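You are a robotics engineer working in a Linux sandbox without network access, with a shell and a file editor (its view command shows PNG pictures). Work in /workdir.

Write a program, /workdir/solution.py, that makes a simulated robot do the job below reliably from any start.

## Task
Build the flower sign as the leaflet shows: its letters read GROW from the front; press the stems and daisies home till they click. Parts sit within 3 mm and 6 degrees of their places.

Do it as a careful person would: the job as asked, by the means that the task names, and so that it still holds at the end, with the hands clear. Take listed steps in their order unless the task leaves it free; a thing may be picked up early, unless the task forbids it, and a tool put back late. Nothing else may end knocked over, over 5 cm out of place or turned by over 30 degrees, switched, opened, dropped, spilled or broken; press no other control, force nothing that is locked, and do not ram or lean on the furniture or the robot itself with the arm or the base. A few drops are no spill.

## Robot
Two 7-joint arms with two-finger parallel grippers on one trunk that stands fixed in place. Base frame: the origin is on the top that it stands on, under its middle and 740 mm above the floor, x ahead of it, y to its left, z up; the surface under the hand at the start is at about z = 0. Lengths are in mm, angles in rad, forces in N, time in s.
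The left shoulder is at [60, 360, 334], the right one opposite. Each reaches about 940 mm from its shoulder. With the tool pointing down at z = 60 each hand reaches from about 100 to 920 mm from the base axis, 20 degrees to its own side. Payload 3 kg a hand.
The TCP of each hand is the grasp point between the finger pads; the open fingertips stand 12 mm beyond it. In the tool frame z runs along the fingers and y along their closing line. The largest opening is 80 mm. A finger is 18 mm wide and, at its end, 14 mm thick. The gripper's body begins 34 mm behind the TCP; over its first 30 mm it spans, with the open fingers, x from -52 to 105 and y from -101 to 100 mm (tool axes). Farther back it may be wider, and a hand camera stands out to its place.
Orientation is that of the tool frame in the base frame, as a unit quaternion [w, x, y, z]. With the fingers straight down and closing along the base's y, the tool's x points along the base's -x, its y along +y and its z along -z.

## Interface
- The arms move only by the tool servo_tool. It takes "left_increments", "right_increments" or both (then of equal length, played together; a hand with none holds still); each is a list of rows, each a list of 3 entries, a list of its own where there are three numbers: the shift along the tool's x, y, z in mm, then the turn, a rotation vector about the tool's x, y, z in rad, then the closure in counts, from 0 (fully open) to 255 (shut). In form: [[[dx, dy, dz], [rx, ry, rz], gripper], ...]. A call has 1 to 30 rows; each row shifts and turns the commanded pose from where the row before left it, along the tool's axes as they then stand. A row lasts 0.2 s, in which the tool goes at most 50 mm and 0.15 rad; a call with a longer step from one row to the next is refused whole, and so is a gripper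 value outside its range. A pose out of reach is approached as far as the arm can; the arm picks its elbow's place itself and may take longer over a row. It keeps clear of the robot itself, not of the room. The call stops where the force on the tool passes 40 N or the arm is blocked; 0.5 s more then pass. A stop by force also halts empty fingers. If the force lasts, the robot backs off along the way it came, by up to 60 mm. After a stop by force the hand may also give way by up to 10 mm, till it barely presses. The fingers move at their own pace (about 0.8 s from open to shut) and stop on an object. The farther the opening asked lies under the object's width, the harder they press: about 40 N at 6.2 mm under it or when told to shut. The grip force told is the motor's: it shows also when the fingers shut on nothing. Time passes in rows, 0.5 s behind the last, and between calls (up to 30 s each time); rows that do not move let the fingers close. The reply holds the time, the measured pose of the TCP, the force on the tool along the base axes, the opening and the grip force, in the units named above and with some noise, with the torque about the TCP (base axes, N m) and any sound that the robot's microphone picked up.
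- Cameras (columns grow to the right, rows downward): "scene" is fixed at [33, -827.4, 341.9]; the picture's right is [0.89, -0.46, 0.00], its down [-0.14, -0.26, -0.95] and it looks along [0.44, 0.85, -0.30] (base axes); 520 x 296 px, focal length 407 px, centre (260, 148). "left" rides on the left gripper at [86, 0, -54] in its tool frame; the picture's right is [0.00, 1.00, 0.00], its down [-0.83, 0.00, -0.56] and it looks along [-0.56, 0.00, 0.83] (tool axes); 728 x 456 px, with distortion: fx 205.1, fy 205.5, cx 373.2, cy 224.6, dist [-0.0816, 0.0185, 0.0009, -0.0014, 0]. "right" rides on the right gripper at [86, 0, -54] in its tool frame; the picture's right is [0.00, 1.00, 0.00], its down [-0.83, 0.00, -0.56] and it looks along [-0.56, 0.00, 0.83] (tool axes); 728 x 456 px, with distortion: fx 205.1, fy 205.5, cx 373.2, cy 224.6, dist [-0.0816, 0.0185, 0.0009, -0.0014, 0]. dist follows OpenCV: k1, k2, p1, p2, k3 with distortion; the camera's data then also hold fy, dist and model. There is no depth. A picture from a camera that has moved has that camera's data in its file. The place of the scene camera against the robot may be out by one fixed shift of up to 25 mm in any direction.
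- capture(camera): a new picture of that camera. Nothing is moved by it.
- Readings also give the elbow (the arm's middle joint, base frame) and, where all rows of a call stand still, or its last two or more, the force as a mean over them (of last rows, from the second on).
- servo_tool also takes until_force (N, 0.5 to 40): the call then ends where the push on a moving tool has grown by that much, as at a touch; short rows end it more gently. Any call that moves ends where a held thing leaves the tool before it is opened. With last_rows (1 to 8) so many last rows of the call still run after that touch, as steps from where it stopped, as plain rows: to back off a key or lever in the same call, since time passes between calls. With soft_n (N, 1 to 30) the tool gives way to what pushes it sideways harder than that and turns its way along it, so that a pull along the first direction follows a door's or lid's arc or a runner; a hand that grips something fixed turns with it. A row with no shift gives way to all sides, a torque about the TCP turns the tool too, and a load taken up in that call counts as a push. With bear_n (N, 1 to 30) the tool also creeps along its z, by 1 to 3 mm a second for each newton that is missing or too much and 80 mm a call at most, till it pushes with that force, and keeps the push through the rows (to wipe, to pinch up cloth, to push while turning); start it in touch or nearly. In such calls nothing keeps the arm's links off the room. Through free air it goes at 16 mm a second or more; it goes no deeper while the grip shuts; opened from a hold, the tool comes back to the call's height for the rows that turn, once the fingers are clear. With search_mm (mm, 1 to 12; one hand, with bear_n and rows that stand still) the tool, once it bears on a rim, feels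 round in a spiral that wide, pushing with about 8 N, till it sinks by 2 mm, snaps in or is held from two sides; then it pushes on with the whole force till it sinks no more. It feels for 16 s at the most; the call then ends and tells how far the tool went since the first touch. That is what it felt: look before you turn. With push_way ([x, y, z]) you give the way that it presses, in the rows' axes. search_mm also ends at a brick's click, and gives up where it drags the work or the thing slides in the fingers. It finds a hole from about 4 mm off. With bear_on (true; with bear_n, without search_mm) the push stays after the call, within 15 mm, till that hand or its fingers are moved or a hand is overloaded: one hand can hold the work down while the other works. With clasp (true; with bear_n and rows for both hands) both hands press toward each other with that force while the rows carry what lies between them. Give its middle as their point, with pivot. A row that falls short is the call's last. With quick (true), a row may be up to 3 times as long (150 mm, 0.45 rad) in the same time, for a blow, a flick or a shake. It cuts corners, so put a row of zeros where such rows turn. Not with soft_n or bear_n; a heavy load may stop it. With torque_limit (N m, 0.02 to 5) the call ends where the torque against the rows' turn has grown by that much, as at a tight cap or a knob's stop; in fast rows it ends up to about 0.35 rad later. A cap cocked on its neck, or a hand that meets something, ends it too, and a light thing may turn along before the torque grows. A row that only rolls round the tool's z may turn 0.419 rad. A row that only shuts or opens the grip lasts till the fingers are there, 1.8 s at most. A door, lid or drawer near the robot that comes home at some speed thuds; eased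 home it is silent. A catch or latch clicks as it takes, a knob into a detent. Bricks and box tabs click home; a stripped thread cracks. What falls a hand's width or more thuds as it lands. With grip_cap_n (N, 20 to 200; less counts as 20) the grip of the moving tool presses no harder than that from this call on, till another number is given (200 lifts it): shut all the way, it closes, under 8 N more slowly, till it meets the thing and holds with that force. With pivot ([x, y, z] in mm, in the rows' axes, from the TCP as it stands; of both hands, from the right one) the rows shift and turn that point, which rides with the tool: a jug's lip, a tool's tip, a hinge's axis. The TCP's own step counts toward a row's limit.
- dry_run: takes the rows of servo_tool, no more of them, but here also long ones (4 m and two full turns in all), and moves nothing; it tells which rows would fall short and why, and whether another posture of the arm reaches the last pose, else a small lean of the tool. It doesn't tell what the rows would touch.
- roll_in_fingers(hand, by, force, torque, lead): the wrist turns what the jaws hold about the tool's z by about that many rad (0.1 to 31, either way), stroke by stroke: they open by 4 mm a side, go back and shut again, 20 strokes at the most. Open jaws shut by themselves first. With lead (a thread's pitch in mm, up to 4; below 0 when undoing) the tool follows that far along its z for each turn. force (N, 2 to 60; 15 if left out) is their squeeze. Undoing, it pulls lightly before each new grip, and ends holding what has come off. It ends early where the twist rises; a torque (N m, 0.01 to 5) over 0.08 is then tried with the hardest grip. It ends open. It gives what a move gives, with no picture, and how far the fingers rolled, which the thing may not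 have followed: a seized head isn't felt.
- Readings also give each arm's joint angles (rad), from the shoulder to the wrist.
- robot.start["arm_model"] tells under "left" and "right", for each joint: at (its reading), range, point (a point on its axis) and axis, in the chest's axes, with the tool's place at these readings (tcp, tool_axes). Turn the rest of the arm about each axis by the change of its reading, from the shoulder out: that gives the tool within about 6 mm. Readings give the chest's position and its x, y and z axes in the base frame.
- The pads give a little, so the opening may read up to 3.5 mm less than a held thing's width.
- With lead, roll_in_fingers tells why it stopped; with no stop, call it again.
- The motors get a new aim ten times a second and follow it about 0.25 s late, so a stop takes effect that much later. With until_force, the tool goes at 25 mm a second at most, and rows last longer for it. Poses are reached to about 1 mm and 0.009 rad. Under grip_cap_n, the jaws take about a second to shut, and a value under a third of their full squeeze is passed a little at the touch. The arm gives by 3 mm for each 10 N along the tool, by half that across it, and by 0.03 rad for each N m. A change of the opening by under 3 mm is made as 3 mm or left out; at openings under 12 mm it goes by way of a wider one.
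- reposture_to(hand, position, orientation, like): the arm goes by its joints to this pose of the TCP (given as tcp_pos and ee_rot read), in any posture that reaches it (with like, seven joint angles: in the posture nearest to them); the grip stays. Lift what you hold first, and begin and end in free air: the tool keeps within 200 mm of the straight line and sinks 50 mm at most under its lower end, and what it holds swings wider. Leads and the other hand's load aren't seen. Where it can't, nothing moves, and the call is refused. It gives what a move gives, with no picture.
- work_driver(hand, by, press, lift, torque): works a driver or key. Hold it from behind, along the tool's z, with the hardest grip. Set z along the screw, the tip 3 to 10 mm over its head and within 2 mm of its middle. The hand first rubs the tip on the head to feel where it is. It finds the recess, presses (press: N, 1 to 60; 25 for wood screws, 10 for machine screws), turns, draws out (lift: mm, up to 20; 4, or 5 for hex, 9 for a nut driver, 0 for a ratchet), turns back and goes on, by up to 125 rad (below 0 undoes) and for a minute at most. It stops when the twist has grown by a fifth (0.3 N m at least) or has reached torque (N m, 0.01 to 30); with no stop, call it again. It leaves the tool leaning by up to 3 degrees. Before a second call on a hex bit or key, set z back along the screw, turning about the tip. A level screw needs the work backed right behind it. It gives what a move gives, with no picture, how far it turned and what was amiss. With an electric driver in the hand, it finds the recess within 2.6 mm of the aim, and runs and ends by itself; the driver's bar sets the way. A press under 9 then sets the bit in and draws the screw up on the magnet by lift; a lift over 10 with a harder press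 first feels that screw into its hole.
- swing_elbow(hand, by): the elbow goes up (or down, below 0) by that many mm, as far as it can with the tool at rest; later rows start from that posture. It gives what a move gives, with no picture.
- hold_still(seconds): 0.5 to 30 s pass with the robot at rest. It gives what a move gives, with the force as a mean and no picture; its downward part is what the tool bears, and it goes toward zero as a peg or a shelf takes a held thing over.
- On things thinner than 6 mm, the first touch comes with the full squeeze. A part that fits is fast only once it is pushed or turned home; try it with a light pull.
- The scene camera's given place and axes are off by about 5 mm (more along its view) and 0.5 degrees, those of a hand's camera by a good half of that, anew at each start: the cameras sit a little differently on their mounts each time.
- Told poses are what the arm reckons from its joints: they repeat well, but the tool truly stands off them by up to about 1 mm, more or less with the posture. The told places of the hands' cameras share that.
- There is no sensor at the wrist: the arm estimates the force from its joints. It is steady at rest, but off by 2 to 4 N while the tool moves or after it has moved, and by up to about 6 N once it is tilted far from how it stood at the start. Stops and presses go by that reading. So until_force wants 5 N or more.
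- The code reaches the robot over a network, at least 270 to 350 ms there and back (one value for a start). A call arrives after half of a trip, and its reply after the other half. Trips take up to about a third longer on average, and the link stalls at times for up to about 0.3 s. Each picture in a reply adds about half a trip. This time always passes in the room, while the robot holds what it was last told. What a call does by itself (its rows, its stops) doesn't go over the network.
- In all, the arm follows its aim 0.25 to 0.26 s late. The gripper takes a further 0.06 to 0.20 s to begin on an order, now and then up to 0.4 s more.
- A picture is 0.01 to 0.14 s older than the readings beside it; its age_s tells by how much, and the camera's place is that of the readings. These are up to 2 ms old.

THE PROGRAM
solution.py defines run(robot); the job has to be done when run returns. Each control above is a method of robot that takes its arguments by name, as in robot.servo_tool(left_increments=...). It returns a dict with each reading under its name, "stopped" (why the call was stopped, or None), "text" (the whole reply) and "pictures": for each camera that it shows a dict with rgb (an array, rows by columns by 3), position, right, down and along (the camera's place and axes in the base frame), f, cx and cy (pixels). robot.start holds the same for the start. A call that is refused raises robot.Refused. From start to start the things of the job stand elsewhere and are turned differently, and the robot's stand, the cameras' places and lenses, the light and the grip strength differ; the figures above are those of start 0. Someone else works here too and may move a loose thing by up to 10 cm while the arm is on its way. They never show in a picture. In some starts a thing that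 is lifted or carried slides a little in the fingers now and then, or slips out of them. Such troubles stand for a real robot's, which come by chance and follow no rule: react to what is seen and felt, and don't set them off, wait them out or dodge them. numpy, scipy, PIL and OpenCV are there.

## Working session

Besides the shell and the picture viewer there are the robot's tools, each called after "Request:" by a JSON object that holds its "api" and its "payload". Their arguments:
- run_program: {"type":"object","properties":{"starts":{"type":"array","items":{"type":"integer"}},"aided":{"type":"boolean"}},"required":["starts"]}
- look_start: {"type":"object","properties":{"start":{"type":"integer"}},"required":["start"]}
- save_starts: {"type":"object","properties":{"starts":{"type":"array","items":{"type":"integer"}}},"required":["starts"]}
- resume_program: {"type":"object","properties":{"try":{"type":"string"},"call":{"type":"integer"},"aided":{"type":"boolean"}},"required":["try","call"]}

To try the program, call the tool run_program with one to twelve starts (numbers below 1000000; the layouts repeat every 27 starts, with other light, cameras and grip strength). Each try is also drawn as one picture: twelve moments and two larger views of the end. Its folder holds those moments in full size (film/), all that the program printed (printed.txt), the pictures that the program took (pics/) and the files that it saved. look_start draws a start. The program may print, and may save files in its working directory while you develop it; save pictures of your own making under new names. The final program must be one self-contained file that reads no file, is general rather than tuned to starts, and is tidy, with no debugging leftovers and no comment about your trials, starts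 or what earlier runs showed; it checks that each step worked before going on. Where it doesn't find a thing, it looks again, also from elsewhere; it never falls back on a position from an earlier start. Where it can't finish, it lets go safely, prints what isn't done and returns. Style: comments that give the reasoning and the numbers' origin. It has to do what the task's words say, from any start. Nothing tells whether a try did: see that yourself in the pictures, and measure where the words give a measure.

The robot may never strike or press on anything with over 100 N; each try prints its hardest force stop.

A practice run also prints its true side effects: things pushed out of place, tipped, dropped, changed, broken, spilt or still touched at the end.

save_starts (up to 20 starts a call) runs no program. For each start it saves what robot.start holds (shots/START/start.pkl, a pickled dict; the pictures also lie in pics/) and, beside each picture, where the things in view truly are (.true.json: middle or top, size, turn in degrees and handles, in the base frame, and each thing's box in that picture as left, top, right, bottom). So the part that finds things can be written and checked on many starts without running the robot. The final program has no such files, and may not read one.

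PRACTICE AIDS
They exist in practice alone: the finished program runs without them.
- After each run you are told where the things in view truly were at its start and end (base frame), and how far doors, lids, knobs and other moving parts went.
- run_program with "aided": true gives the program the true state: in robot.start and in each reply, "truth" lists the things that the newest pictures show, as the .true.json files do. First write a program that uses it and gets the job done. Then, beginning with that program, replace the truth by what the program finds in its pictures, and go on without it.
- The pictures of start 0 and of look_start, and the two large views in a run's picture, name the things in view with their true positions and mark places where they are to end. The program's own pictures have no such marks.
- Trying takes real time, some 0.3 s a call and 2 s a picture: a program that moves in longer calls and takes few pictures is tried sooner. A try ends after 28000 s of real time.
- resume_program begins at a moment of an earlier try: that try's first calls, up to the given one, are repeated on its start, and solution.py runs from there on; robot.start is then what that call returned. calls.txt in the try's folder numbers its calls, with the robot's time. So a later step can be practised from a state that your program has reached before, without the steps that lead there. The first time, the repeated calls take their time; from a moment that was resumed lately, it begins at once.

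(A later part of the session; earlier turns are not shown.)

```bash
cd /workdir; cat tab.py; ls runs/011_start2 runs/010_start0; ls v | head -100; cat runs/010_start0/log.txt | cut -c1-260
```

```text
import pickle, json, numpy as np
for s in range(27):
    d=pickle.load(open(f'shots/{s}/start.pkl','rb'))
    T={}
    for c in ['scene','left','right']:
        for t in json.load(open(f'shots/{s}/pics/000_{c}.true.json'))['things']:
            T[(t['name'],tuple(t['centre']))]=t
    p=d['pictures']['scene']
    print('== start',s,'L',d['left_tcp_pos'],'R',d['right_tcp_pos'],'cam',p['position'],p['along'],p['f'],p['rgb'].shape, 'hand',d['pictures']['left']['f'],d['pictures']['left']['rgb'].shape, 'chest',d['chest position'], d['arm_model']['left']['point'][0], [k for k in d if 'head' in k])
    print('   ', '; '.join(f"{k[0]} {tuple(int(x) for x in k[1])} y{int(t['yaw'])}" for k,t in sorted(T.items())))
runs/010_start0:
calls.txt
film
film.png
log.txt
pics
pics.pkl
printed.txt
solution.py

runs/011_start2:
calls.txt
film
film.png
log.txt
pics
pics.pkl
printed.txt
solution.py
a.png
b.png
c.png
flowers.png
leaf0.png
leaf1.png
leaf2.png
leaf3.png
leaf4.png
leaf5.png
letters.png
plinth0.png
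scene0.png
scene1.png
scene2.png
l [634. 151. 380.] err [ 0.1  0.1 -0.1] [0. 0. 0.] F [-1.9  0.2  1.9] w 80.0 0.1 {} 1.5
l [400. 300. 300.] err [-0.1 -0.2 -0.8] [-0.11 -0.34  0.  ] F [-0.4  0.   0. ] w 80.0 0.0 {} 3.9
r [ 473. -210.  380.] err [0.1 0.1 0.9] [ 0.   -0.11  0.  ] F [-1.  -1.2 -0.5] w 80.0 0.0 {} 5.1
r [ 400. -300.  300.] err [-0.1  0.6  0.5] [ 0.23 -0.11  0.  ] F [-1.2  2.1  0.7] w 80.0 0.1 {} 6.7
l [383. 225. 150.] err [ 0.2 -0.4 -0.9] [-0.08 -0.08 -0.22] F [ 1.8 -2.3  0. ] w 40.0 0.1 {} 9.9
l [383. 225.  84.] err [ 0.2  0.2 -0.6] [-0.16 -0.   -0.06] F [-0.5 -0.8  2.5] w 40.0 0.1 {} 11.1
l [383. 225.  84.] err [ 0.1  0.3 -0.5] [-0.08 -0.08 -0.06] F [-0.8 -0.6  2.7] w 17.5 39.7 {} 12.5
l [383. 225. 204.] err [-0.2  0.  -0.8] [ 0.   -0.16 -0.06] F [-1.2 -0.7  0.9] w 17.5 40.1 {} 14.1
l [307.78 129.82 200.  ] err [-0.28  0.18 -0.5 ] [-0.11 -0.23 -0.34] F [0.4 0.1 1.9] w 17.5 39.8 {} 17.5
l [207.78 159.82 130.  ] err [11.42 -3.52  7.1 ] [ 0.08  0.08 -9.11] F [ 0.8 -0.4  1.3] w 17.5 40.0 {'left hand out of reach, approached as far as the arm can': 'row 11 (row 11: joint 2, 4 at its end (1 is at the shoulder); short by 4.0 mm and 0.035 rad)'} 20.
--- G off 0 0
l [207.78 159.82 108.  ] err [10.12 -4.32 22.5 ] [ 0.25  0.07 -6.67] F [ 0.6 -0.7  2. ] w 17.5 39.6 {'left hand out of reach, approached as far as the arm can': 'row 1 (row 1: joint 4 at its end (1 is at the shoulder); short by 9.0 mm and 0.035 rad)'} 22.4
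l [207.78 159.82  86.  ] err [ 8.62 -4.62 32.8 ] [ 0.34  0.31 -5.04] F [-0.7  0.8  2.1] w 17.5 40.2 {'left hand out of reach, approached as far as the arm can': 'row 5 (row 5: joint 4 at its end (1 is at the shoulder); short by 4.0 mm and 0.0 rad)'} 24.2
z 118.8
l [207.78 159.82 108.  ] err [ 8.72 -4.52  8.4 ] [ 0.34  0.31 -4.06] F [-0.2  0.6 -0.3] w 17.5 40.2 {'left hand out of reach, approached as far as the arm can': 'row 1 (row 1: joint 4 at its end (1 is at the shoulder); short by 13.0 mm and 0.07 rad)'} 25.3
--- G off 1 0
l [207.71 158.82 108.  ] err [ 6.99 -3.92  7.3 ] [ 0.34  0.31 -3.57] F [-0.4  1.7  0.3] w 17.5 40.3 {'left hand out of reach, approached as far as the arm can': 'row 1 (row 1: joint 4 at its end (1 is at the shoulder); short by 11.0 mm and 0.052 rad)'} 26.3
l [207.71 158.82  86.  ] err [ 4.79 -3.42 16.  ] [ 0.34  0.47 -2.03] F [ 0.4 -0.5  2.3] w 17.5 39.5 {'stopped': "stopped in row 6 (left hand): the force on the tool changed by as much as was asked; the commanded pose now lies on the row's line, as far along as
z 102.0
l [207.71 158.82 108.  ] err [ 4.99 -3.42 -6.  ] [ 0.34  0.31 -2.03] F [ 0.6 -0.3  1.1] w 17.5 40.0 {'left hand out of reach, approached as far as the arm can': 'row 1 (row 1: joint 4 at its end (1 is at the shoulder); short by 8.0 mm and 0.035 rad)'} 29.4
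--- G off -1 0
l [207.85 160.82 108.  ] err [ 5.15 -5.32 -4.9 ] [ 0.34  0.47 -1.55] F [ 0.2 -0.4  0.6] w 17.5 40.3 {'left hand out of reach, approached as far as the arm can': 'row 1 (row 1: joint 4 at its end (1 is at the shoulder); short by 9.0 mm and 0.035 rad)'} 30.4
l [207.85 160.82  86.  ] err [ 4.95 -5.12 16.1 ] [ 0.34  0.31 -1.55] F [ 0.6 -0.5  0.9] w 17.5 40.2 {'stopped': "stopped in row 2 (left hand): the force on the tool changed by as much as was asked; the commanded pose now lies on the row's line, as far along as
z 102.1
l [207.85 160.82 108.  ] err [ 4.65 -6.12 -5.9 ] [ 0.42  0.39 -1.06] F [ 0.3 -1.1 -0.5] w 17.5 40.6 {'left hand out of reach, approached as far as the arm can': 'row 1 (row 1: joint 4 at its end (1 is at the shoulder); short by 9.0 mm and 0.017 rad)'} 32.9
--- G off 2 0
l [207.63 157.82 108.  ] err [ 4.67 -3.02 -5.1 ] [ 0.26  0.4  -1.06] F [ 0.1 -0.9 -0.9] w 17.5 40.2 {'left hand out of reach, approached as far as the arm can': 'row 1 (row 1: joint 4 at its end (1 is at the shoulder); short by 8.0 mm and 0.017 rad)'} 34.0
l [207.63 157.82  86.  ] err [ 3.97 -2.62 16.2 ] [ 0.26  0.4  -1.06] F [-1.6 -1.3  0.4] w 17.5 39.7 {'stopped': "stopped in row 2 (left hand): the force on the tool changed by as much as was asked; the commanded pose now lies on the row's line, as far along as
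z 102.2
l [207.63 157.82 108.  ] err [ 3.97 -2.72 -5.8 ] [ 0.42  0.39 -0.49] F [-1.6 -1.7  0.5] w 17.5 39.8 {'left hand out of reach, approached as far as the arm can': 'row 1 (row 1: joint 4 at its end (1 is at the shoulder); short by 7.0 mm and 0.017 rad)'} 36.2
--- G off -2 0
l [207.92 161.81 108.  ] err [ 3.88 -6.61 -5.  ] [ 0.42  0.39 -0.49] F [-1.7 -2.2 -0.9] w 17.5 40.1 {'left hand out of reach, approached as far as the arm can': 'row 1 (row 1: joint 4 at its end (1 is at the shoulder); short by 9.0 mm and 0.017 rad)'} 37.2
l [207.92 161.81  86.  ] err [ 4.18 -6.91 16.1 ] [ 0.34  0.31 -0.49] F [-1.8 -0.6  1. ] w 17.5 39.9 {'stopped': "stopped in row 2 (left hand): the force on the tool changed by as much as was asked; the commanded pose now lies on the row's line, as far along as
z 102.1
l [207.92 161.81 108.  ] err [ 4.08 -6.91 -5.5 ] [ 0.42  0.39 -0.49] F [-2.1 -1.   0.2] w 17.5 39.7 {'left hand out of reach, approached as far as the arm can': 'row 1 (row 1: joint 4 at its end (1 is at the shoulder); short by 10.0 mm and 0.017 rad)'} 39.5
--- G off 0 1
l [208.78 159.75 108.  ] err [ 3.12 -4.75 -4.6 ] [ 0.26  0.4  -0.49] F [-1.5 -0.2  0.7] w 17.5 40.0 {'left hand out of reach, approached as far as the arm can': 'row 1 (row 1: joint 4 at its end (1 is at the shoulder); short by 8.0 mm and 0.017 rad)'} 40.5
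l [208.78 159.75  86.  ] err [ 3.62 -4.95 16.2 ] [ 0.42  0.39 -0.49] F [-1.  -0.7  1.5] w 17.5 39.3 {'stopped': "stopped in row 2 (left hand): the force on the tool changed by as much as was asked; the commanded pose now lies on the row's line, as far along as
z 102.2
l [208.78 159.75 108.  ] err [ 3.52 -4.65 -5.1 ] [ 0.42  0.39 -0.49] F [-0.7 -0.3  0.4] w 17.5 40.3 {'left hand out of reach, approached as far as the arm can': 'row 1 (row 1: joint 4 at its end (1 is at the shoulder); short by 8.0 mm and 0.017 rad)'} 42.8
--- G off 0 -1
l [206.78 159.89 108.  ] err [ 5.22 -5.19 -4.8 ] [ 0.34  0.31 -0.49] F [-0.5 -0.3  0. ] w 17.5 40.1 {'left hand out of reach, approached as far as the arm can': 'row 1 (row 1: joint 4 at its end (1 is at the shoulder); short by 9.0 mm and 0.017 rad)'} 43.9
l [206.78 159.89  86.  ] err [ 5.32 -4.89 15.9 ] [ 0.42  0.39 -0.08] F [-1.2 -0.3  2.4] w 17.5 39.6 {'stopped': "stopped in row 3 (left hand): the force on the tool changed by as much as was asked; the commanded pose now lies on the row's line, as far along as
z 101.9
l [206.78 159.89 108.  ] err [ 5.32 -4.79 -5.2 ] [ 0.42  0.39 -0.08] F [-0.3  0.3  1.1] w 17.5 40.0 {'left hand out of reach, approached as far as the arm can': 'row 1 (row 1: joint 4 at its end (1 is at the shoulder); short by 9.0 mm and 0.017 rad)'} 46.3
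--- G off 0 2
l [209.77 159.68 108.  ] err [ 2.33 -4.58 -4.2 ] [ 0.42  0.39 -0.08] F [-0.3 -0.5  0.6] w 17.5 40.0 {'left hand out of reach, approached as far as the arm can': 'row 1 (row 1: joint 4 at its end (1 is at the shoulder); short by 7.0 mm and 0.017 rad)'} 47.3
l [209.77 159.68  86.  ] err [ 2.33 -4.98 16.3 ] [ 0.34  0.31 -0.  ] F [-0.9 -2.7  1.7] w 17.5 40.4 {'stopped': "stopped in row 3 (left hand): the force on the tool changed by as much as was asked; the commanded pose now lies on the row's line, as far along as
z 102.3
l [209.77 159.68 108.  ] err [ 2.43 -4.58 -5.2 ] [ 0.42  0.39 -0.  ] F [-1.7 -2.5  0.9] w 17.5 40.2 {'left hand out of reach, approached as far as the arm can': 'row 1 (row 1: joint 4 at its end (1 is at the shoulder); short by 8.0 mm and 0.017 rad)'} 49.6
--- G off 0 -2
l [205.78 159.96 108.  ] err [ 6.02 -4.86 -4.7 ] [ 0.34  0.31 -0.08] F [-1.5 -1.8  1.9] w 17.5 39.9 {'left hand out of reach, approached as far as the arm can': 'row 1 (row 1: joint 4 at its end (1 is at the shoulder); short by 9.0 mm and 0.017 rad)'} 50.6
l [205.78 159.96  86.  ] err [ 6.32 -4.96 16.1 ] [ 0.42  0.39 -0.08] F [-2.8  0.   1.2] w 17.5 40.0 {'stopped': "stopped in row 3 (left hand): the force on the tool changed by as much as was asked; the commanded pose now lies on the row's line, as far along as
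z 102.1
l [205.78 159.96 108.  ] err [ 5.82 -5.86 -5.8 ] [ 0.41  0.23 -0.  ] F [-2.6 -0.6  0.7] w 17.5 40.1 {'left hand out of reach, approached as far as the arm can': 'row 1 (row 1: joint 4 at its end (1 is at the shoulder); short by 10.0 mm and 0.017 rad)'} 53.0
search
l [209.59 157.18 104.  ] err [ 1.91 -2.98 -1.2 ] [ 0.42  0.39 -0.  ] F [-2.3 -0.8  0.1] w 17.5 40.2 {'left hand out of reach, approached as far as the arm can': 'row 1 (row 1: joint 4 at its end (1 is at the shoulder); short by 4.0 mm and 0.0 rad)'} 54.0
[  4.72  -3.92 100.2 ] [-4.1 -2.9  7.7] {'left hand out of reach, approached as far as the arm can': 'row 5 (row 5: joint 4 at its end (1 is at the shoulder); short by 0.0 mm and 0.0 rad)', 'the left tool went since the first touch': [0.8, 1.8, -1.7]} 71.4
l [212.5 155.9 100.2] err [0.  0.1 0. ] [ 0.08  0.08 -0.  ] F [-0.7 -0.8  0.4] w 39.5 0.0 {} 73.8
l [212.5 156.  160.2] err [  1.   -0.7 -51. ] [ 0.47 -0.5  -0.  ] F [-0.1 -0.9 -1. ] w 39.5 0.1 {'left hand out of reach, approached as far as the arm can': 'row 1 (row 1: joint 4 at its end (1 is at the shoulder); short by 19.0 mm and 0.0 rad)'} 74.8
l [350. 200. 250.] err [0.4 0.2 0.1] [-0.11  0.23  0.11] F [-2.5 -1.   1.9] w 39.5 0.0 {} 78.0
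l [400. 400. 300.] err [-0.4 -1.1  0.3] [0.11 0.   0.34] F [-1.4 -0.6  1. ] w 39.5 0.2 {} 80.8
time 114.21507573127747
r [ 360. -225.  200.] err [-0.2  0.5 -0.2] [-0.11  0.   -0.11] F [ 1.2 -0.3  0. ] w 40.0 0.0 {} 82.4
r [ 360. -225.   80.] err [ 1.1  0.1 26.2] [-0.34  0.34  0.  ] F [ 0.9 -0.3  1.1] w 40.0 0.2 {'stopped': 'stopped in row 3 (right hand): the force on the tool passed its limit at 40 N (the readings are from after the stop); the commanded pose is now the measur
r [ 361.1 -224.9  106.2] err [ 0.   0.  -0.3] [-0.23 -0.    0.  ] F [ 0.5 -0.3  0.3] w 6.5 39.4 {} 85.9
r [ 360. -225.  130.] err [ 0.1  1.1 -1. ] [0.11 0.   0.11] F [-0.6  0.7 -0.3] w 6.5 40.4 {} 86.9
r [ 360. -150.  160.] err [-0.5  0.4 -0.9] [ 0.11 -0.   -0.  ] F [ 0.1  0.7 -0.8] w 6.5 39.9 {} 88.3
r [ 187.4  -122.45  160.  ] err [ 0.1   0.45 -1.  ] [ 0.08 -0.08 -0.08] F [-1.4  1.3  2.4] w 6.5 39.6 {} 92.2
r [ 187.4  -122.45  110.  ] err [0.2  0.55 0.5 ] [-0.   -0.16 -0.16] F [0.  0.6 3.1] w 6.2 40.5 {'heard': 'snap'} 93.4
--- S off 1 0
r [ 187.32 -123.44  106.  ] err [0.68 1.74 4.4 ] [ 0.08 -0.08 -0.16] F [-0.9  0.2 17.6] w 6.0 39.8 {} 95.0
r [ 187.32 -123.44   76.  ] err [ 0.28  0.84 33.4 ] [ 0.08 -0.08 -0.08] F [ 0.8  3.7 -4.1] w 6.5 39.7 {'stopped': "stopped in row 2 (right hand): the force on the tool changed by as much as was asked; the commanded pose now lies on the row's line, as far along
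z 109.4
r [ 187.32 -123.44  106.  ] err [0.28 0.64 3.4 ] [ 0.24 -0.08 -0.08] F [0.2 3.1 6.5] w 6.5 40.2 {} 97.2
--- S off -1 0
r [ 187.47 -121.45  106.  ] err [ 0.13 -0.55  3.5 ] [-0.   -0.16 -0.08] F [-0.5  1.4  7.7] w 6.5 40.1 {} 98.3
r [ 187.47 -121.45   76.  ] err [ 0.13 -0.45 33.5 ] [ 0.08 -0.08 -0.16] F [0.4 0.7 1.9] w 6.5 40.3 {'stopped': "stopped in row 2 (right hand): the force on the tool changed by as much as was asked; the commanded pose now lies on the row's line, as far along as
z 109.5
r [ 187.47 -121.45  106.  ] err [-0.07  0.25  3.6 ] [-0.08 -0.24  0.32] F [ 0.3 -0.3 11.5] w 6.5 39.8 {} 100.6
--- S off 2 0
r [ 187.25 -124.44  106.  ] err [0.35 1.44 3.4 ] [ 0.32 -0.16  0.4 ] F [ 0.7  2.4 10.4] w 6.5 39.4 {} 101.6
r [ 187.25 -124.44   76.  ] err [ 0.35  1.24 33.5 ] [ 0.08 -0.08  0.4 ] F [0.8 1.8 2.1] w 6.5 40.0 {'stopped': "stopped in row 2 (right hand): the force on the tool changed by as much as was asked; the commanded pose now lies on the row's line, as far along as
z 109.5
r [ 187.25 -124.44  106.  ] err [-0.35  0.34  3.3 ] [-0.08 -0.08 -0.08] F [ 1.7  2.7 10.7] w 6.5 39.8 {} 103.8
--- S off -2 0
r [ 187.54 -120.45  106.  ] err [ 0.06 -1.45  3.6 ] [-0.32  0.   -0.08] F [ 1.2 -0.1 11.4] w 6.5 40.0 {} 104.8
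r [ 187.54 -120.45   76.  ] err [-0.04 -1.05 33.6 ] [-0.32  0.   -0.08] F [1.2 0.2 1.9] w 6.5 39.4 {'stopped': "stopped in row 2 (right hand): the force on the tool changed by as much as was asked; the commanded pose now lies on the row's line, as far along as
z 109.6
r [ 187.54 -120.45  106.  ] err [-0.04  0.25  3.3 ] [ 0.16 -0.   -0.32] F [ 1.  -1.9 14.8] w 6.5 40.0 {} 107.0
--- S off 0 1
r [ 188.39 -122.52  106.  ] err [-0.29  1.32  3.4 ] [ 0.49  0.16 -0.16] F [ 0.8  0.7 14.4] w 6.5 39.9 {} 108.0
r [ 188.39 -122.52   76.  ] err [-0.29  0.92 33.4 ] [ 0.41  0.24 -0.16] F [0.6 0.4 1.7] w 6.5 40.4 {'stopped': "stopped in row 2 (right hand): the force on the tool changed by as much as was asked; the commanded pose now lies on the row's line, as far along as
z 109.4
r [ 188.39 -122.52  106.  ] err [ 0.41 -0.08  3.2 ] [-0.24 -0.08 -0.08] F [-0.3  1.1 11.1] w 6.5 39.6 {} 110.3
--- S off 0 -1
r [ 186.4  -122.37  106.  ] err [ 0.8  -0.33  3.4 ] [-0.16 -0.49 -0.08] F [ 2.7  0.2 11.3] w 6.5 39.7 {} 111.3
r [ 186.4  -122.37   76.  ] err [ 0.4  -0.53 33.4 ] [-0.32  0.   -0.08] F [0.6 2.4 1.4] w 6.5 40.3 {'stopped': "stopped in row 2 (right hand): the force on the tool changed by as much as was asked; the commanded pose now lies on the row's line, as far along as
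z 109.4
r [ 186.4  -122.37  106.  ] err [0.6  0.07 3.4 ] [ 0.08 -0.08  0.08] F [ 2.   1.5 11.2] w 6.5 39.7 {} 113.5
--- S off 0 2
r [ 189.39 -122.59  106.  ] err [-0.79 -0.01  3.2 ] [0.16 0.32 0.16] F [-1.9  2.  12. ] w 6.5 40.0 {} 114.6
r [ 189.39 -122.59   76.  ] err [-0.59 -0.01 33.2 ] [0.08 0.08 0.16] F [1.2 1.5 1.8] w 6.5 40.1 {'stopped': "stopped in row 2 (right hand): the force on the tool changed by as much as was asked; the commanded pose now lies on the row's line, as far along as th
z 109.2
r [ 189.39 -122.59  106.  ] err [0.31 0.19 3.3 ] [0.   0.16 0.16] F [-0.7  1.2 12.2] w 6.5 40.3 {} 116.8
--- S off 0 -2
r [ 185.4 -122.3  106. ] err [ 1.6 -0.1  3.3] [ 0.08 -0.24  0.16] F [ 4.4  0.7 10.4] w 6.5 39.9 {} 117.8
r [ 185.4 -122.3   76. ] err [ 0.1  0.2 33.4] [-0.   -0.16  0.32] F [1.9 1.3 2.3] w 6.5 39.9 {'stopped': "stopped in row 2 (right hand): the force on the tool changed by as much as was asked; the commanded pose now lies on the row's line, as far along as the t
z 109.4
r [ 185.4 -122.3  106. ] err [0.2 0.  3.4] [ 0.16 -0.32 -0.16] F [ 1.3  0.9 11.8] w 6.5 40.3 {} 120.0
--- S off 0 0
r [ 187.4  -122.45  106.  ] err [0.1  0.05 3.1 ] [ 0.16 -0.   -0.16] F [-0.1  0.9 11. ] w 6.5 40.2 {} 121.1
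r [ 187.4  -122.45   76.  ] err [ 0.1  -0.35 33.1 ] [ 0.08 -0.08 -0.16] F [1.3 0.7 2.1] w 6.5 39.7 {'stopped': "stopped in row 2 (right hand): the force on the tool changed by as much as was asked; the commanded pose now lies on the row's line, as far along as
z 109.1
r [ 187.4  -122.45  106.  ] err [ 0.5  -0.05  3.1 ] [ 0.    0.   -0.32] F [ 0.3 -0.6 11.8] w 6.5 39.8 {} 123.2
r [ 188.78 -124.05  103.  ] err [0.52 0.85 6.1 ] [ 0.32 -0.   -0.32] F [-1.4  0.7 22.7] w 6.5 39.8 {} 124.3
[  0.    -5.55 109.3 ] [ 5.2  2.8 10.5] {'the right tool went since the first touch': [-1.9, -4.6, 0.0]} 141.3
r [ 187.4 -128.   109.3] err [0.3 0.6 0. ] [0.08 0.08 0.  ] F [-0.2  0.7 -1.5] w 39.5 0.1 {} 144.0
r [ 187.7 -127.4  179.3] err [-1.4 -1.4 -2.8] [ 0.08  0.57 -0.08] F [-1.4  0.2 -1.6] w 39.5 0.1 {} 145.3
time 216.3620822429657
```

View /workdir/runs/010_start0/film.png

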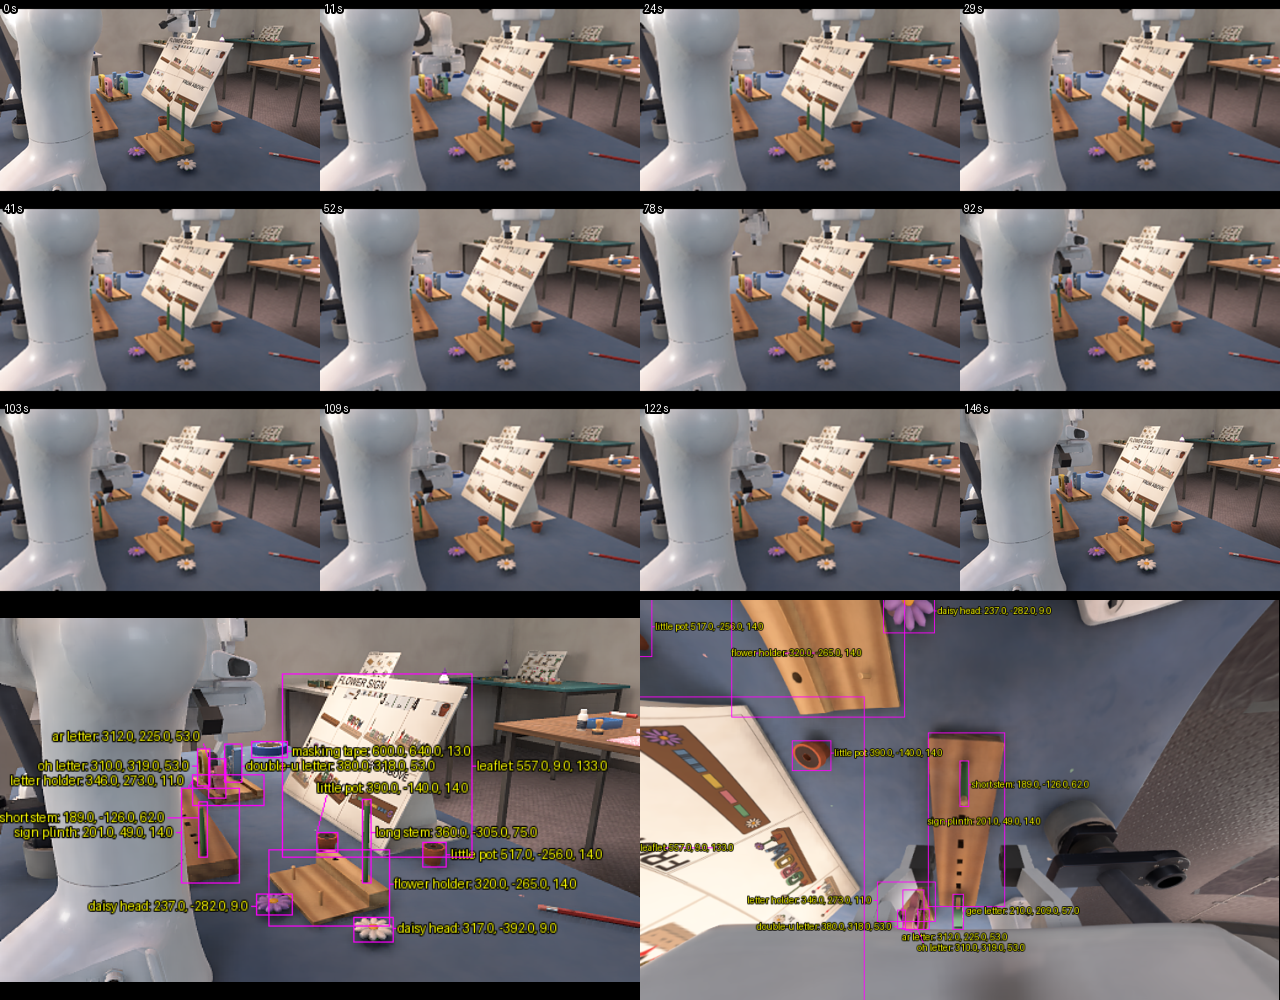

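```bash
cd /workdir; python3 tab.py | grep -v '^==' | cut -c1-620 | sed 's/ letter//g; s/little //g; s/ head//g; s/sign //g' | cat -n | awk '{ $1=$1-1; print }'
```

```text
0 ar (313, 224, 53) y-88; daisy (237, -282, 9) y-95; daisy (317, -392, 9) y162; double-u (380, 318, 53) y-88; flower holder (320, -265, 14) y-90; gee (383, 225, 53) y92; leaflet (557, 9, 133) y-91; holder (347, 273, 11) y-88; pot (390, -140, 14) y-157; pot (517, -256, 14) y56; long stem (360, -305, 75) y-90; oh (310, 319, 53) y-88; pencil (600, -500, 4) y-50; short stem (360, -225, 57) y-90; plinth (200, 52, 14) y-94
1 ar (254, 462, 53) y-58; daisy (162, -262, 9) y99; daisy (341, -304, 9) y110; double-u (265, 577, 53) y-58; flower holder (307, -170, 14) y-86; gee (314, 498, 53) y122; leaflet (502, 281, 133) y-99; holder (259, 522, 11) y-58; pot (50, -78, 14) y154; pot (157, 3, 14) y116; long stem (350, -207, 75) y-86; masking tape (600, 740, 13) y-90; plinth (298, 136, 14) y87
2 ar (388, 359, 53) y-84; daisy (154, -123, 9) y13; daisy (349, -101, 9) y116; double-u (449, 457, 53) y-84; flower holder (336, -250, 14) y-80; gee (458, 365, 53) y96; leaflet (548, 60, 133) y-81; holder (418, 410, 11) y-84; pot (104, 54, 14) y137; pot (343, -437, 14) y107; long stem (382, -282, 75) y-80; oh (379, 454, 53) y-84; pencil (600, -500, 4) y-50; short stem (368, -204, 57) y-80; plinth (240, 70, 14) y-90
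3 ar (253, 433, 53) y-84; daisy (369, -35, 9) y63; daisy (445, -128, 9) y-135; double-u (313, 532, 53) y-84; gee (323, 439, 53) y96; leaflet (552, 293, 133) y-93; holder (283, 484, 11) y-84; pot (161, -139, 14) y-3; pot (425, -258, 14) y0; long stem (360, -205, 75) y-90; masking tape (600, 740, 13) y-90; oh (243, 528, 53) y-84; short stem (360, -125, 57) y-90; plinth (209, 137, 14) y-96
4 ar (260, 575, 53) y-107; daisy (302, -179, 9) y101; double-u (354, 642, 53) y-107; flower holder (292, -55, 14) y-87; gee (327, 553, 53) y73; leaflet (533, 375, 133) y-96; holder (308, 610, 11) y-107; pot (401, 51, 14) y45; pot (477, -33, 14) y-40; long stem (334, -93, 75) y-87; oh (288, 665, 53) y-107; short stem (330, -13, 57) y-87; plinth (251, 256, 14) y103
5 ar (265, 305, 53) y-119; daisy (157, -233, 9) y-173; daisy (341, -83, 9) y35; double-u (371, 350, 53) y-119; flower holder (327, -402, 14) y-89; gee (325, 269, 53) y61; leaflet (548, -158, 133) y-94; holder (319, 329, 11) y-119; pot (215, -376, 14) y133; pot (342, -256, 14) y16; long stem (368, -442, 75) y-89; masking tape (600, 540, 13) y-90; oh (312, 387, 53) y-119; short stem (367, -362, 57) y-89; plinth (240, -30, 14) y-90
6 ar (328, 587, 53) y-125; daisy (143, -156, 9) y124; daisy (167, 76, 9) y168; double-u (438, 621, 53) y-125; flower holder (272, -73, 14) y-91; gee (384, 545, 53) y55; leaflet (571, 226, 133) y-93; holder (384, 605, 11) y-125; pot (157, -84, 14) y-106; pot (376, -12, 14) y-160; long stem (311, -114, 75) y-91; oh (383, 664, 53) y-125; pencil (600, -300, 4) y-50; short stem (313, -34, 57) y-91; plinth (305, 253, 14) y99
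7 ar (236, 445, 53) y-69; daisy (442, -181, 9) y-14; double-u (269, 556, 53) y-69; gee (302, 469, 53) y111; leaflet (538, 170, 133) y-85; holder (252, 503, 11) y-69; pot (8, 102, 14) y-90; oh (202, 534, 53) y-69; plinth (294, 155, 14) y73
8 ar (110, 3, 53) y-116; daisy (192, -732, 9) y44; daisy (378, -672, 9) y46; double-u (213, 55, 53) y-116; flower holder (269, -594, 14) y-88; gee (173, -29, 53) y64; leaflet (457, -186, 133) y-91; pot (115, -549, 14) y-150; pot (289, -366, 14) y-150; long stem (310, -633, 75) y-88; oh (152, 88, 53) y-116; short stem (308, -553, 57) y-88; plinth (90, -175, 14) y3
9 ar (326, 343, 53) y-83; daisy (395, -28, 9) y158; daisy (411, -128, 9) y-127; double-u (385, 442, 53) y-83; flower holder (320, -165, 14) y-90; gee (396, 350, 53) y97; leaflet (557, 221, 133) y-85; holder (355, 394, 11) y-83; pot (145, -248, 14) y-43; pot (154, 2, 14) y-91; long stem (360, -205, 75) y-90; oh (315, 437, 53) y-83; short stem (360, -125, 57) y-90; plinth (178, 192, 14) y4
10 ar (380, 359, 53) y-84; daisy (248, -237, 9) y-20; daisy (321, -142, 9) y0; double-u (440, 457, 53) y-84; flower holder (329, -297, 14) y-87; gee (449, 365, 53) y96; leaflet (512, 16, 133) y-95; holder (410, 410, 11) y-84; pot (165, -261, 14) y88; pot (323, -35, 14) y74; long stem (372, -335, 75) y-87; masking tape (600, 640, 13) y-90; oh (370, 453, 53) y-84; pencil (600, -500, 4) y-50; short stem (367, -255, 57) y-87; plinth (208, 68, 14) y-96
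11 ar (291, 388, 53) y-77; daisy (327, -22, 9) y170; daisy (421, -187, 9) y146; double-u (339, 493, 53) y-77; flower holder (202, -249, 14) y-99; gee (359, 402, 53) y103; leaflet (520, 119, 133) y-90; holder (314, 443, 11) y-77; pot (123, 70, 14) y-89; pot (495, -369, 14) y55; oh (270, 481, 53) y-77; pencil (600, -500, 4) y-50; plinth (240, 70, 14) y-90
12 ar (138, 593, 53) y-71; daisy (155, -163, 9) y-176; daisy (155, 7, 9) y68; double-u (174, 702, 53) y-71; flower holder (321, -53, 14) y-86; gee (205, 614, 53) y109; leaflet (520, 374, 133) y-81; holder (155, 649, 11) y-71; pot (152, 174, 14) y-111; pot (245, -226, 14) y99; long stem (364, -89, 75) y-86; oh (107, 682, 53) y-71; short stem (358, -10, 57) y-86; plinth (276, 252, 14) y-95
13 ar (406, 395, 53) y-63; daisy (147, -80, 9) y159; daisy (421, -145, 9) y-152; double-u (426, 509, 53) y-63; gee (468, 426, 53) y117; leaflet (560, 112, 133) y-90; holder (415, 453, 11) y-63; pot (94, 189, 14) y159; pot (104, -227, 14) y-100; masking tape (600, 690, 13) y-90; oh (362, 479, 53) y-63; plinth (333, 119, 14) y-103
14 ar (322, 288, 53) y-89; daisy (230, 4, 9) y-98; daisy (377, -237, 9) y37; double-u (390, 381, 53) y-89; flower holder (401, -374, 14) y-102; gee (392, 288, 53) y91; leaflet (561, -18, 133) y-91; holder (356, 336, 11) y-89; pot (261, -290, 14) y-24; pot (277, -435, 14) y109; long stem (432, -421, 75) y-102; masking tape (600, 540, 13) y-90; oh (320, 382, 53) y-89; short stem (448, -343, 57) y-102; plinth (214, 137, 14) y-179
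15 ar (223, 583, 53) y-65; daisy (305, -136, 18) y94; daisy (472, -31, 9) y-154; double-u (248, 695, 53) y-65; flower holder (359, -85, 14) y-117; gee (287, 611, 53) y115; leaflet (476, 320, 133) y-95; holder (235, 641, 11) y-65; pot (155, 265, 14) y124; long stem (377, -139, 75) y-117; oh (184, 669, 53) y-65; short stem (413, -68, 57) y-117; plinth (275, 258, 14) y-92
16 ar (376, 355, 53) y-65; daisy (150, -13, 9) y-156; daisy (251, -362, 9) y144; double-u (400, 468, 53) y-65; flower holder (285, -255, 14) y-95; gee (439, 384, 53) y115; leaflet (537, 69, 133) y-85; holder (387, 413, 11) y-65; pot (355, 2, 14) y-142; pot (490, -235, 14) y132; long stem (322, -298, 75) y-95; oh (335, 441, 53) y-65; short stem (328, -218, 57) y-95; plinth (257, 55, 14) y-92
17 ar (246, 277, 53) y-84; daisy (127, -180, 9) y74; daisy (378, -416, 19) y15; double-u (306, 375, 53) y-84; flower holder (398, -351, 14) y-76; gee (316, 283, 53) y96; leaflet (521, 18, 133) y-101; pot (149, -55, 14) y-57; pot (340, -32, 14) y-143; long stem (446, -381, 75) y-76; masking tape (600, 540, 13) y-90; oh (237, 371, 53) y-84; pencil (600, -600, 4) y-50; short stem (427, -303, 57) y-76; plinth (249, -54, 14) y-91
18 ar (235, 573, 53) y-96; daisy (365, 258, 9) y26; daisy (393, 140, 9) y105; double-u (315, 657, 53) y-96; flower holder (379, 7, 14) y-87; gee (305, 564, 53) y84; leaflet (544, 388, 133) y-87; holder (275, 617, 11) y-96; pot (131, -150, 14) y16; long stem (421, -32, 75) y-87; oh (246, 667, 53) y-96; short stem (417, 48, 57) y-87; plinth (247, 269, 14) y-93
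19 ar (280, 437, 53) y-121; daisy (137, -135, 9) y121; daisy (362, -63, 9) y-160; double-u (387, 479, 53) y-121; gee (339, 399, 53) y59; leaflet (555, 139, 133) y-92; holder (335, 460, 11) y-121; pot (124, -10, 14) y-105; pot (506, -274, 14) y-77; masking tape (600, 690, 13) y-90; oh (329, 518, 53) y-121; plinth (258, 111, 14) y-93
20 ar (204, 596, 53) y-75; daisy (347, -181, 9) y89; double-u (247, 703, 53) y-75; flower holder (383, -23, 14) y-100; gee (271, 613, 53) y105; leaflet (541, 354, 133) y-88; holder (225, 651, 11) y-75; pot (363, 225, 14) y10; long stem (415, -70, 75) y-100; oh (178, 687, 53) y-75; short stem (429, 9, 57) y-100; plinth (226, 262, 14) y-90
21 ar (456, -346, 53) y116; daisy (225, 282, 9) y-167; daisy (464, 422, 9) y-91; double-u (433, -459, 53) y116; flower holder (339, 343, 14) y102; gee (392, -376, 53) y-64; leaflet (241, -8, 133) y104; holder (445, -404, 11) y116; pot (483, 269, 14) y-101; pot (608, 310, 14) y-87; long stem (292, 374, 75) y102; oh (497, -431, 53) y116; short stem (308, 296, 57) y102; plinth (467, -21, 14) y-88
22 ar (142, 54, 53) y-93; daisy (321, -679, 17) y94; double-u (217, 142, 53) y-93; flower holder (312, -616, 14) y-81; gee (212, 49, 53) y87; leaflet (522, -175, 133) y-82; pot (155, -582, 14) y67; pot (423, -530, 14) y140; long stem (358, -649, 75) y-81; oh (147, 149, 53) y-93; short stem (345, -570, 57) y-81; plinth (301, -258, 14) y90
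23 ar (276, 306, 53) y-101; daisy (284, -133, 9) y-159; daisy (383, -412, 9) y134; double-u (363, 382, 53) y-101; flower holder (244, -341, 14) y-100; gee (345, 291, 53) y79; leaflet (509, -29, 133) y-93; holder (320, 346, 11) y-101; pot (39, -175, 14) y91; pot (253, 31, 14) y20; long stem (276, -387, 75) y-100; masking tape (550, 590, 13) y-90; oh (295, 399, 53) y-101; pencil (550, -550, 4) y-50; short stem (290, -309, 57) y-100; plinth (156, 12, 14) y-88
24 ar (533, -328, 53) y86; daisy (278, 452, 9) y89; daisy (500, 73, 9) y-140; double-u (456, -415, 53) y86; flower holder (342, 311, 14) y95; gee (463, -322, 53) y-94; leaflet (212, -59, 133) y92; holder (494, -373, 11) y86; pot (179, 337, 14) y-41; pot (354, 468, 14) y-133; long stem (299, 347, 75) y95; oh (526, -423, 53) y86; short stem (306, 267, 57) y95; plinth (400, -1, 14) y91
25 ar (211, 591, 53) y-78; daisy (454, -10, 9) y-76; double-u (260, 695, 53) y-78; gee (279, 604, 53) y102; leaflet (566, 385, 133) y-96; holder (235, 645, 11) y-78; pot (400, 191, 14) y128; pot (568, -29, 14) y-10; long stem (266, -130, 75) y-114; oh (191, 684, 53) y-78; short stem (299, -57, 57) y-114; plinth (216, 244, 14) y-104
26 ar (386, 459, 53) y-66; daisy (135, 78, 9) y42; daisy (381, -21, 9) y61; double-u (412, 571, 53) y-66; gee (450, 486, 53) y114; leaflet (555, 148, 133) y-87; holder (398, 517, 11) y-66; pot (124, -67, 14) y9; pot (384, 163, 14) y-83; long stem (286, -251, 75) y-83; oh (347, 545, 53) y-66; short stem (277, -172, 57) y-83; plinth (258, 147, 14) y-84
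```

```bash
mkdir -p /workdir/src && cd /workdir/src && cat > 10_poses.py <<'EOF'
import itertools
from collections import namedtuple

import cv2
import numpy as np
from scipy.optimize import least_squares
from scipy.spatial.transform import Rotation

SIDES = ("left", "right")
OTHER = {"left": "right", "right": "left"}


class Trouble(Exception):
    """A step did not work; its text says what was seen or felt."""


# --------------------------------------------------------------------------------------------
# Poses are 4 x 4 matrices, in mm and rad.
# --------------------------------------------------------------------------------------------

X, Y, Z = np.eye(3)
DOWN = np.diag([-1.0, 1.0, -1.0, 1.0])  # fingers straight down, closing along y


def shift(x=0.0, y=0.0, z=0.0):
    pose = np.eye(4)
    pose[:3, 3] = x, y, z
    return pose


def turn(vector):
    pose = np.eye(4)
    pose[:3, :3] = cv2.Rodrigues(np.asarray(vector, float))[0]
    return pose


def inv(pose):
    return np.linalg.inv(pose)


def apply(pose, points):
    return np.asarray(points, float) @ pose[:3, :3].T + pose[:3, 3]


def turn_vector(pose):
    return Rotation.from_matrix(pose[..., :3, :3]).as_rotvec()


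def heading(pose):
    return np.arctan2(pose[1, 0], pose[0, 0])


def on_table(x, y, yaw, z=0.0):
    return shift(x, y, z) @ turn(yaw * Z)


def norm(vectors):
    return np.sqrt(np.sum(np.square(vectors), axis=-1))


def unit(vectors):
    return vectors / np.maximum(norm(vectors), 1e-9)[..., None]


def dot(a, b):
    return np.sum(a * b, axis=-1)


def between(a, b, part):
    """The pose that far along the straight way from a to b."""
    pose = a @ turn(part * turn_vector(inv(a) @ b))
    pose[:3, 3] = a[:3, 3] + part * (b[:3, 3] - a[:3, 3])
    return pose


def apart(a, b):
    """Distance and angle between two poses."""
    return norm(a[:3, 3] - b[:3, 3]), norm(turn_vector(inv(a) @ b))


EOF
cat > 20_kinematics.py <<'EOF'
# --------------------------------------------------------------------------------------------
# Kinematics. The joint axes in robot.start["arm_model"] are those of a Franka arm; these are its
# link lengths as modified Denavit-Hartenberg rows (a, d, sine of the twist).
# --------------------------------------------------------------------------------------------

LINKS = [(0, 334, 0), (0, 0, -1), (0, 316, 1), (82.5, 0, 1), (-82.5, 384, -1), (0, 0, 1), (88, 0, 1)]
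TOOL = shift(z=207) @ np.diag([-1.0, -1.0, 1.0, 1.0])
FOOT = {"left": shift(60, 360), "right": shift(60, -360)}
# Link angle = reading * SIGN + ZERO.
SIGN = {"left": np.array([-1.0, 1, -1, -1, -1, -1, -1]), "right": np.array([1.0, 1, 1, -1, 1, -1, 1])}
ZERO = np.array([0, 0, 0, 0, 0, np.pi, 0])
LOWEST = np.array([-2.862, -1.728, -2.862, 0.105, -2.862, -0.576, -3.648])
HIGHEST = np.array([2.862, 1.728, 2.862, 3.037, 2.862, 3.124, 2.077])
ROLLS = np.linspace(LOWEST[6] + 0.1, HIGHEST[6] - 0.1, 64)  # the spare freedom, in 5 degree steps


def link_frames(side, postures):
    """For each posture the frames of the foot, of the seven links and of the tool."""
    angles = np.atleast_2d(postures) * SIGN[side] + ZERO
    frames = np.empty((len(angles), 9, 4, 4))
    frames[:, 0] = FOOT[side]
    for i, (a, d, twist) in enumerate(LINKS):
        joint = np.tile(np.eye(4), (len(angles), 1, 1))
        joint[:, 0, 0] = joint[:, 1, 1] = np.cos(angles[:, i])
        joint[:, 1, 0] = np.sin(angles[:, i])
        joint[:, 0, 1] = -joint[:, 1, 0]
        flat = 1 - abs(twist)
        link = np.array([[1, 0, 0, a], [0, flat, -twist, -twist * d], [0, twist, flat, flat * d], [0, 0, 0, 1]])
        frames[:, i + 1] = frames[:, i] @ link @ joint
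    frames[:, 8] = frames[:, 7] @ TOOL
    return frames


def tool_pose(side, posture):
    return link_frames(side, posture)[0, 8]


def joint_room(postures):
    return np.minimum(postures - LOWEST, HIGHEST - postures)


def postures_for(side, poses):
    """All postures that reach the tool poses, and for each the number of its pose.

    With the last joint given, the wrist's middle is known; its distance from the shoulder gives
    the elbow's angle, and the wrist and the shoulder then have two solutions each.
    """
    flange = inv(FOOT[side] @ shift(z=LINKS[0][1])) @ np.asarray(poses) @ inv(TOOL)
    number = np.repeat(np.arange(len(flange)), len(ROLLS))
    t7 = np.tile(ROLLS * SIGN[side][6], len(flange))[:, None]
    x7, y7, z7, origin = np.moveaxis(flange[number, :3], 2, 0)
    x6, y6 = np.cos(t7) * x7 - np.sin(t7) * y7, -z7
    wrist = origin - 88 * x6
    upper, fore = np.hypot(316, 82.5), np.hypot(384, 82.5)
    found = []
    with np.errstate(invalid="ignore", divide="ignore"):
        t4 = -np.arccos((dot(wrist, wrist) - upper ** 2 - fore ** 2) / (2 * upper * fore))[:, None]
        t4 -= np.arctan(82.5 / 316) + np.arctan(82.5 / 384)
        across = 316 * np.sin(t4) + 82.5 * np.cos(t4) - 82.5  # the wrist in the elbow's axes
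        along = 316 * np.cos(t4) - 82.5 * np.sin(t4) + 384
        u, v = dot(wrist, x6)[:, None], dot(wrist, y6)[:, None]
        for wrist_way, shoulder_way in itertools.product((1, -1), repeat=2):
            t6 = np.arctan2(u, v) + wrist_way * np.arccos(along / np.hypot(u, v))
            x5, z5 = np.cos(t6) * x6 - np.sin(t6) * y6, np.sin(t6) * x6 + np.cos(t6) * y6
            x4 = (wrist - along * z5) / across
            t5 = np.arctan2(-dot(x5, np.cross(x4, z5)), dot(x5, x4))
            x3, z3 = np.cos(t4) * x4 - np.sin(t4) * z5, np.sin(t4) * x4 + np.cos(t4) * z5
            t2 = shoulder_way * np.arccos(z3[:, 2])
            t1 = np.arctan2(shoulder_way * z3[:, 1], shoulder_way * z3[:, 0])
            z2 = np.stack([-np.sin(t1), np.cos(t1), 0 * t1], axis=1)
            t3 = np.arctan2(dot(x3, z2), dot(x3, np.cross(z2, z3)))
            found.append(np.column_stack([t1, t2, t3, t4, t5, t6, t7]))
        postures = ((np.concatenate(found) - ZERO) * SIGN[side] - LOWEST) % (2 * np.pi) + LOWEST
        good = np.all(joint_room(postures) > 0, axis=1)
    return postures[good], np.tile(number, 4)[good]


def follow(side, postures, poses):
    """Where the joints go when each tool is led to a nearby pose with the least joint motion.

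    Returns the postures and whether each got there.
    """
    postures = np.array(postures)
    for _ in range(6):
        frames = link_frames(side, postures)
        tool = frames[:, 8]
        # 200 mm a radian makes turns and shifts count about alike.
        miss = np.hstack([(poses[..., :3, 3] - tool[:, :3, 3]) / 200,
                          turn_vector(poses @ tool.transpose(0, 2, 1) * [1, 1, 1, 0] if False else
                                      poses[..., :3, :3] @ tool[:, :3, :3].transpose(0, 2, 1))])
        axes = frames[:, 1:8, :3, 2] * SIGN[side][:, None]
        rates = np.concatenate([np.cross(axes, tool[:, None, :3, 3] - frames[:, 1:8, :3, 3]) / 200, axes], axis=2)
        pull = np.linalg.solve(rates.transpose(0, 2, 1) @ rates + 1e-3 * np.eye(6), miss[..., None])
        postures += np.clip((rates @ pull)[..., 0], -0.3, 0.3)
    return postures, norm(miss) < 2e-3


EOF
python3 - <<'EOF'
import re
s=open('/workdir/src/20_kinematics.py').read()
s=s.replace("""turn_vector(poses @ tool.transpose(0, 2, 1) * [1, 1, 1, 0] if False else
                                      poses[..., :3, :3] @ tool[:, :3, :3].transpose(0, 2, 1))])""","""turn_vector(poses[..., :3, :3] @ tool[:, :3, :3].transpose(0, 2, 1))])""")
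open('/workdir/src/20_kinematics.py','w').write(s)
EOF
cd /workdir; cat > t_ik.py <<'EOF'
import time
exec(open('src/10_poses.py').read()+open('src/20_kinematics.py').read())
import kin
rng=np.random.default_rng(0)
for side in SIDES:
    q=rng.uniform(LOWEST,HIGHEST,(200,7)); F=link_frames(side,q); print(np.abs(F-kin.frames(side,q)).max())
    t=time.time(); Q,n=postures_for(side,F[:,8]); print(len(Q),len(set(n)),time.time()-t)
    t=time.time(); G=link_frames(side,Q)[:,8]; print(np.abs(G-F[n,8]).max(),time.time()-t)
    d=[np.abs(Q[n==i]-q[i]).max(1).min() if (n==i).any() else 9 for i in range(200)]; print(np.percentile(d,[50,90]))
    t=time.time(); Q2,ok=follow(side,Q[:500],shift(z=40)@G[:500]); print(ok.mean(),time.time()-t)
EOF
python3 t_ik.py
```

```text
0.0
9673 200 0.049530744552612305
1.0174971976084635e-11 0.025365352630615234
[0.06123885 0.60961446]
0.762 0.009921073913574219
0.0
10126 199 0.02740311622619629
3.416289473534562e-11 0.018501758575439453
[0.06084449 0.67384076]
0.682 0.010307788848876953
```

```bash
cd /workdir; python3 - <<'EOF'
import pickle,cv2,numpy as np
P=pickle.load(open('runs/008_start0/pics.pkl','rb')); print(list(P))
Q=pickle.load(open('runs/004_start0/pics.pkl','rb'))
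ims=[Q['letters']['rgb'],Q['flowers']['rgb'],P['Gobs']['rgb'],P['Gheld0']['rgb']]
im=np.vstack([np.hstack(ims[:2]),np.hstack(ims[2:])])
cv2.imwrite('v/a.png',im[:,:,::-1])
EOF
```

```text
['lf3', 'lf4', 'lf5', 'f0', 'd0', 'p0', 'Rpre', 'Rheld0', 'Rheld1', 'Robs', 'Robs2', 'Opre', 'Oheld0', 'Oheld1', 'Oobs', 'Wpre', 'Wheld0', 'Wheld1', 'Wobs', 'Gpre', 'Gheld0', 'Gheld1', 'Gobs', 'hand0', 'hand1', 'hand2', 'hand3']
```

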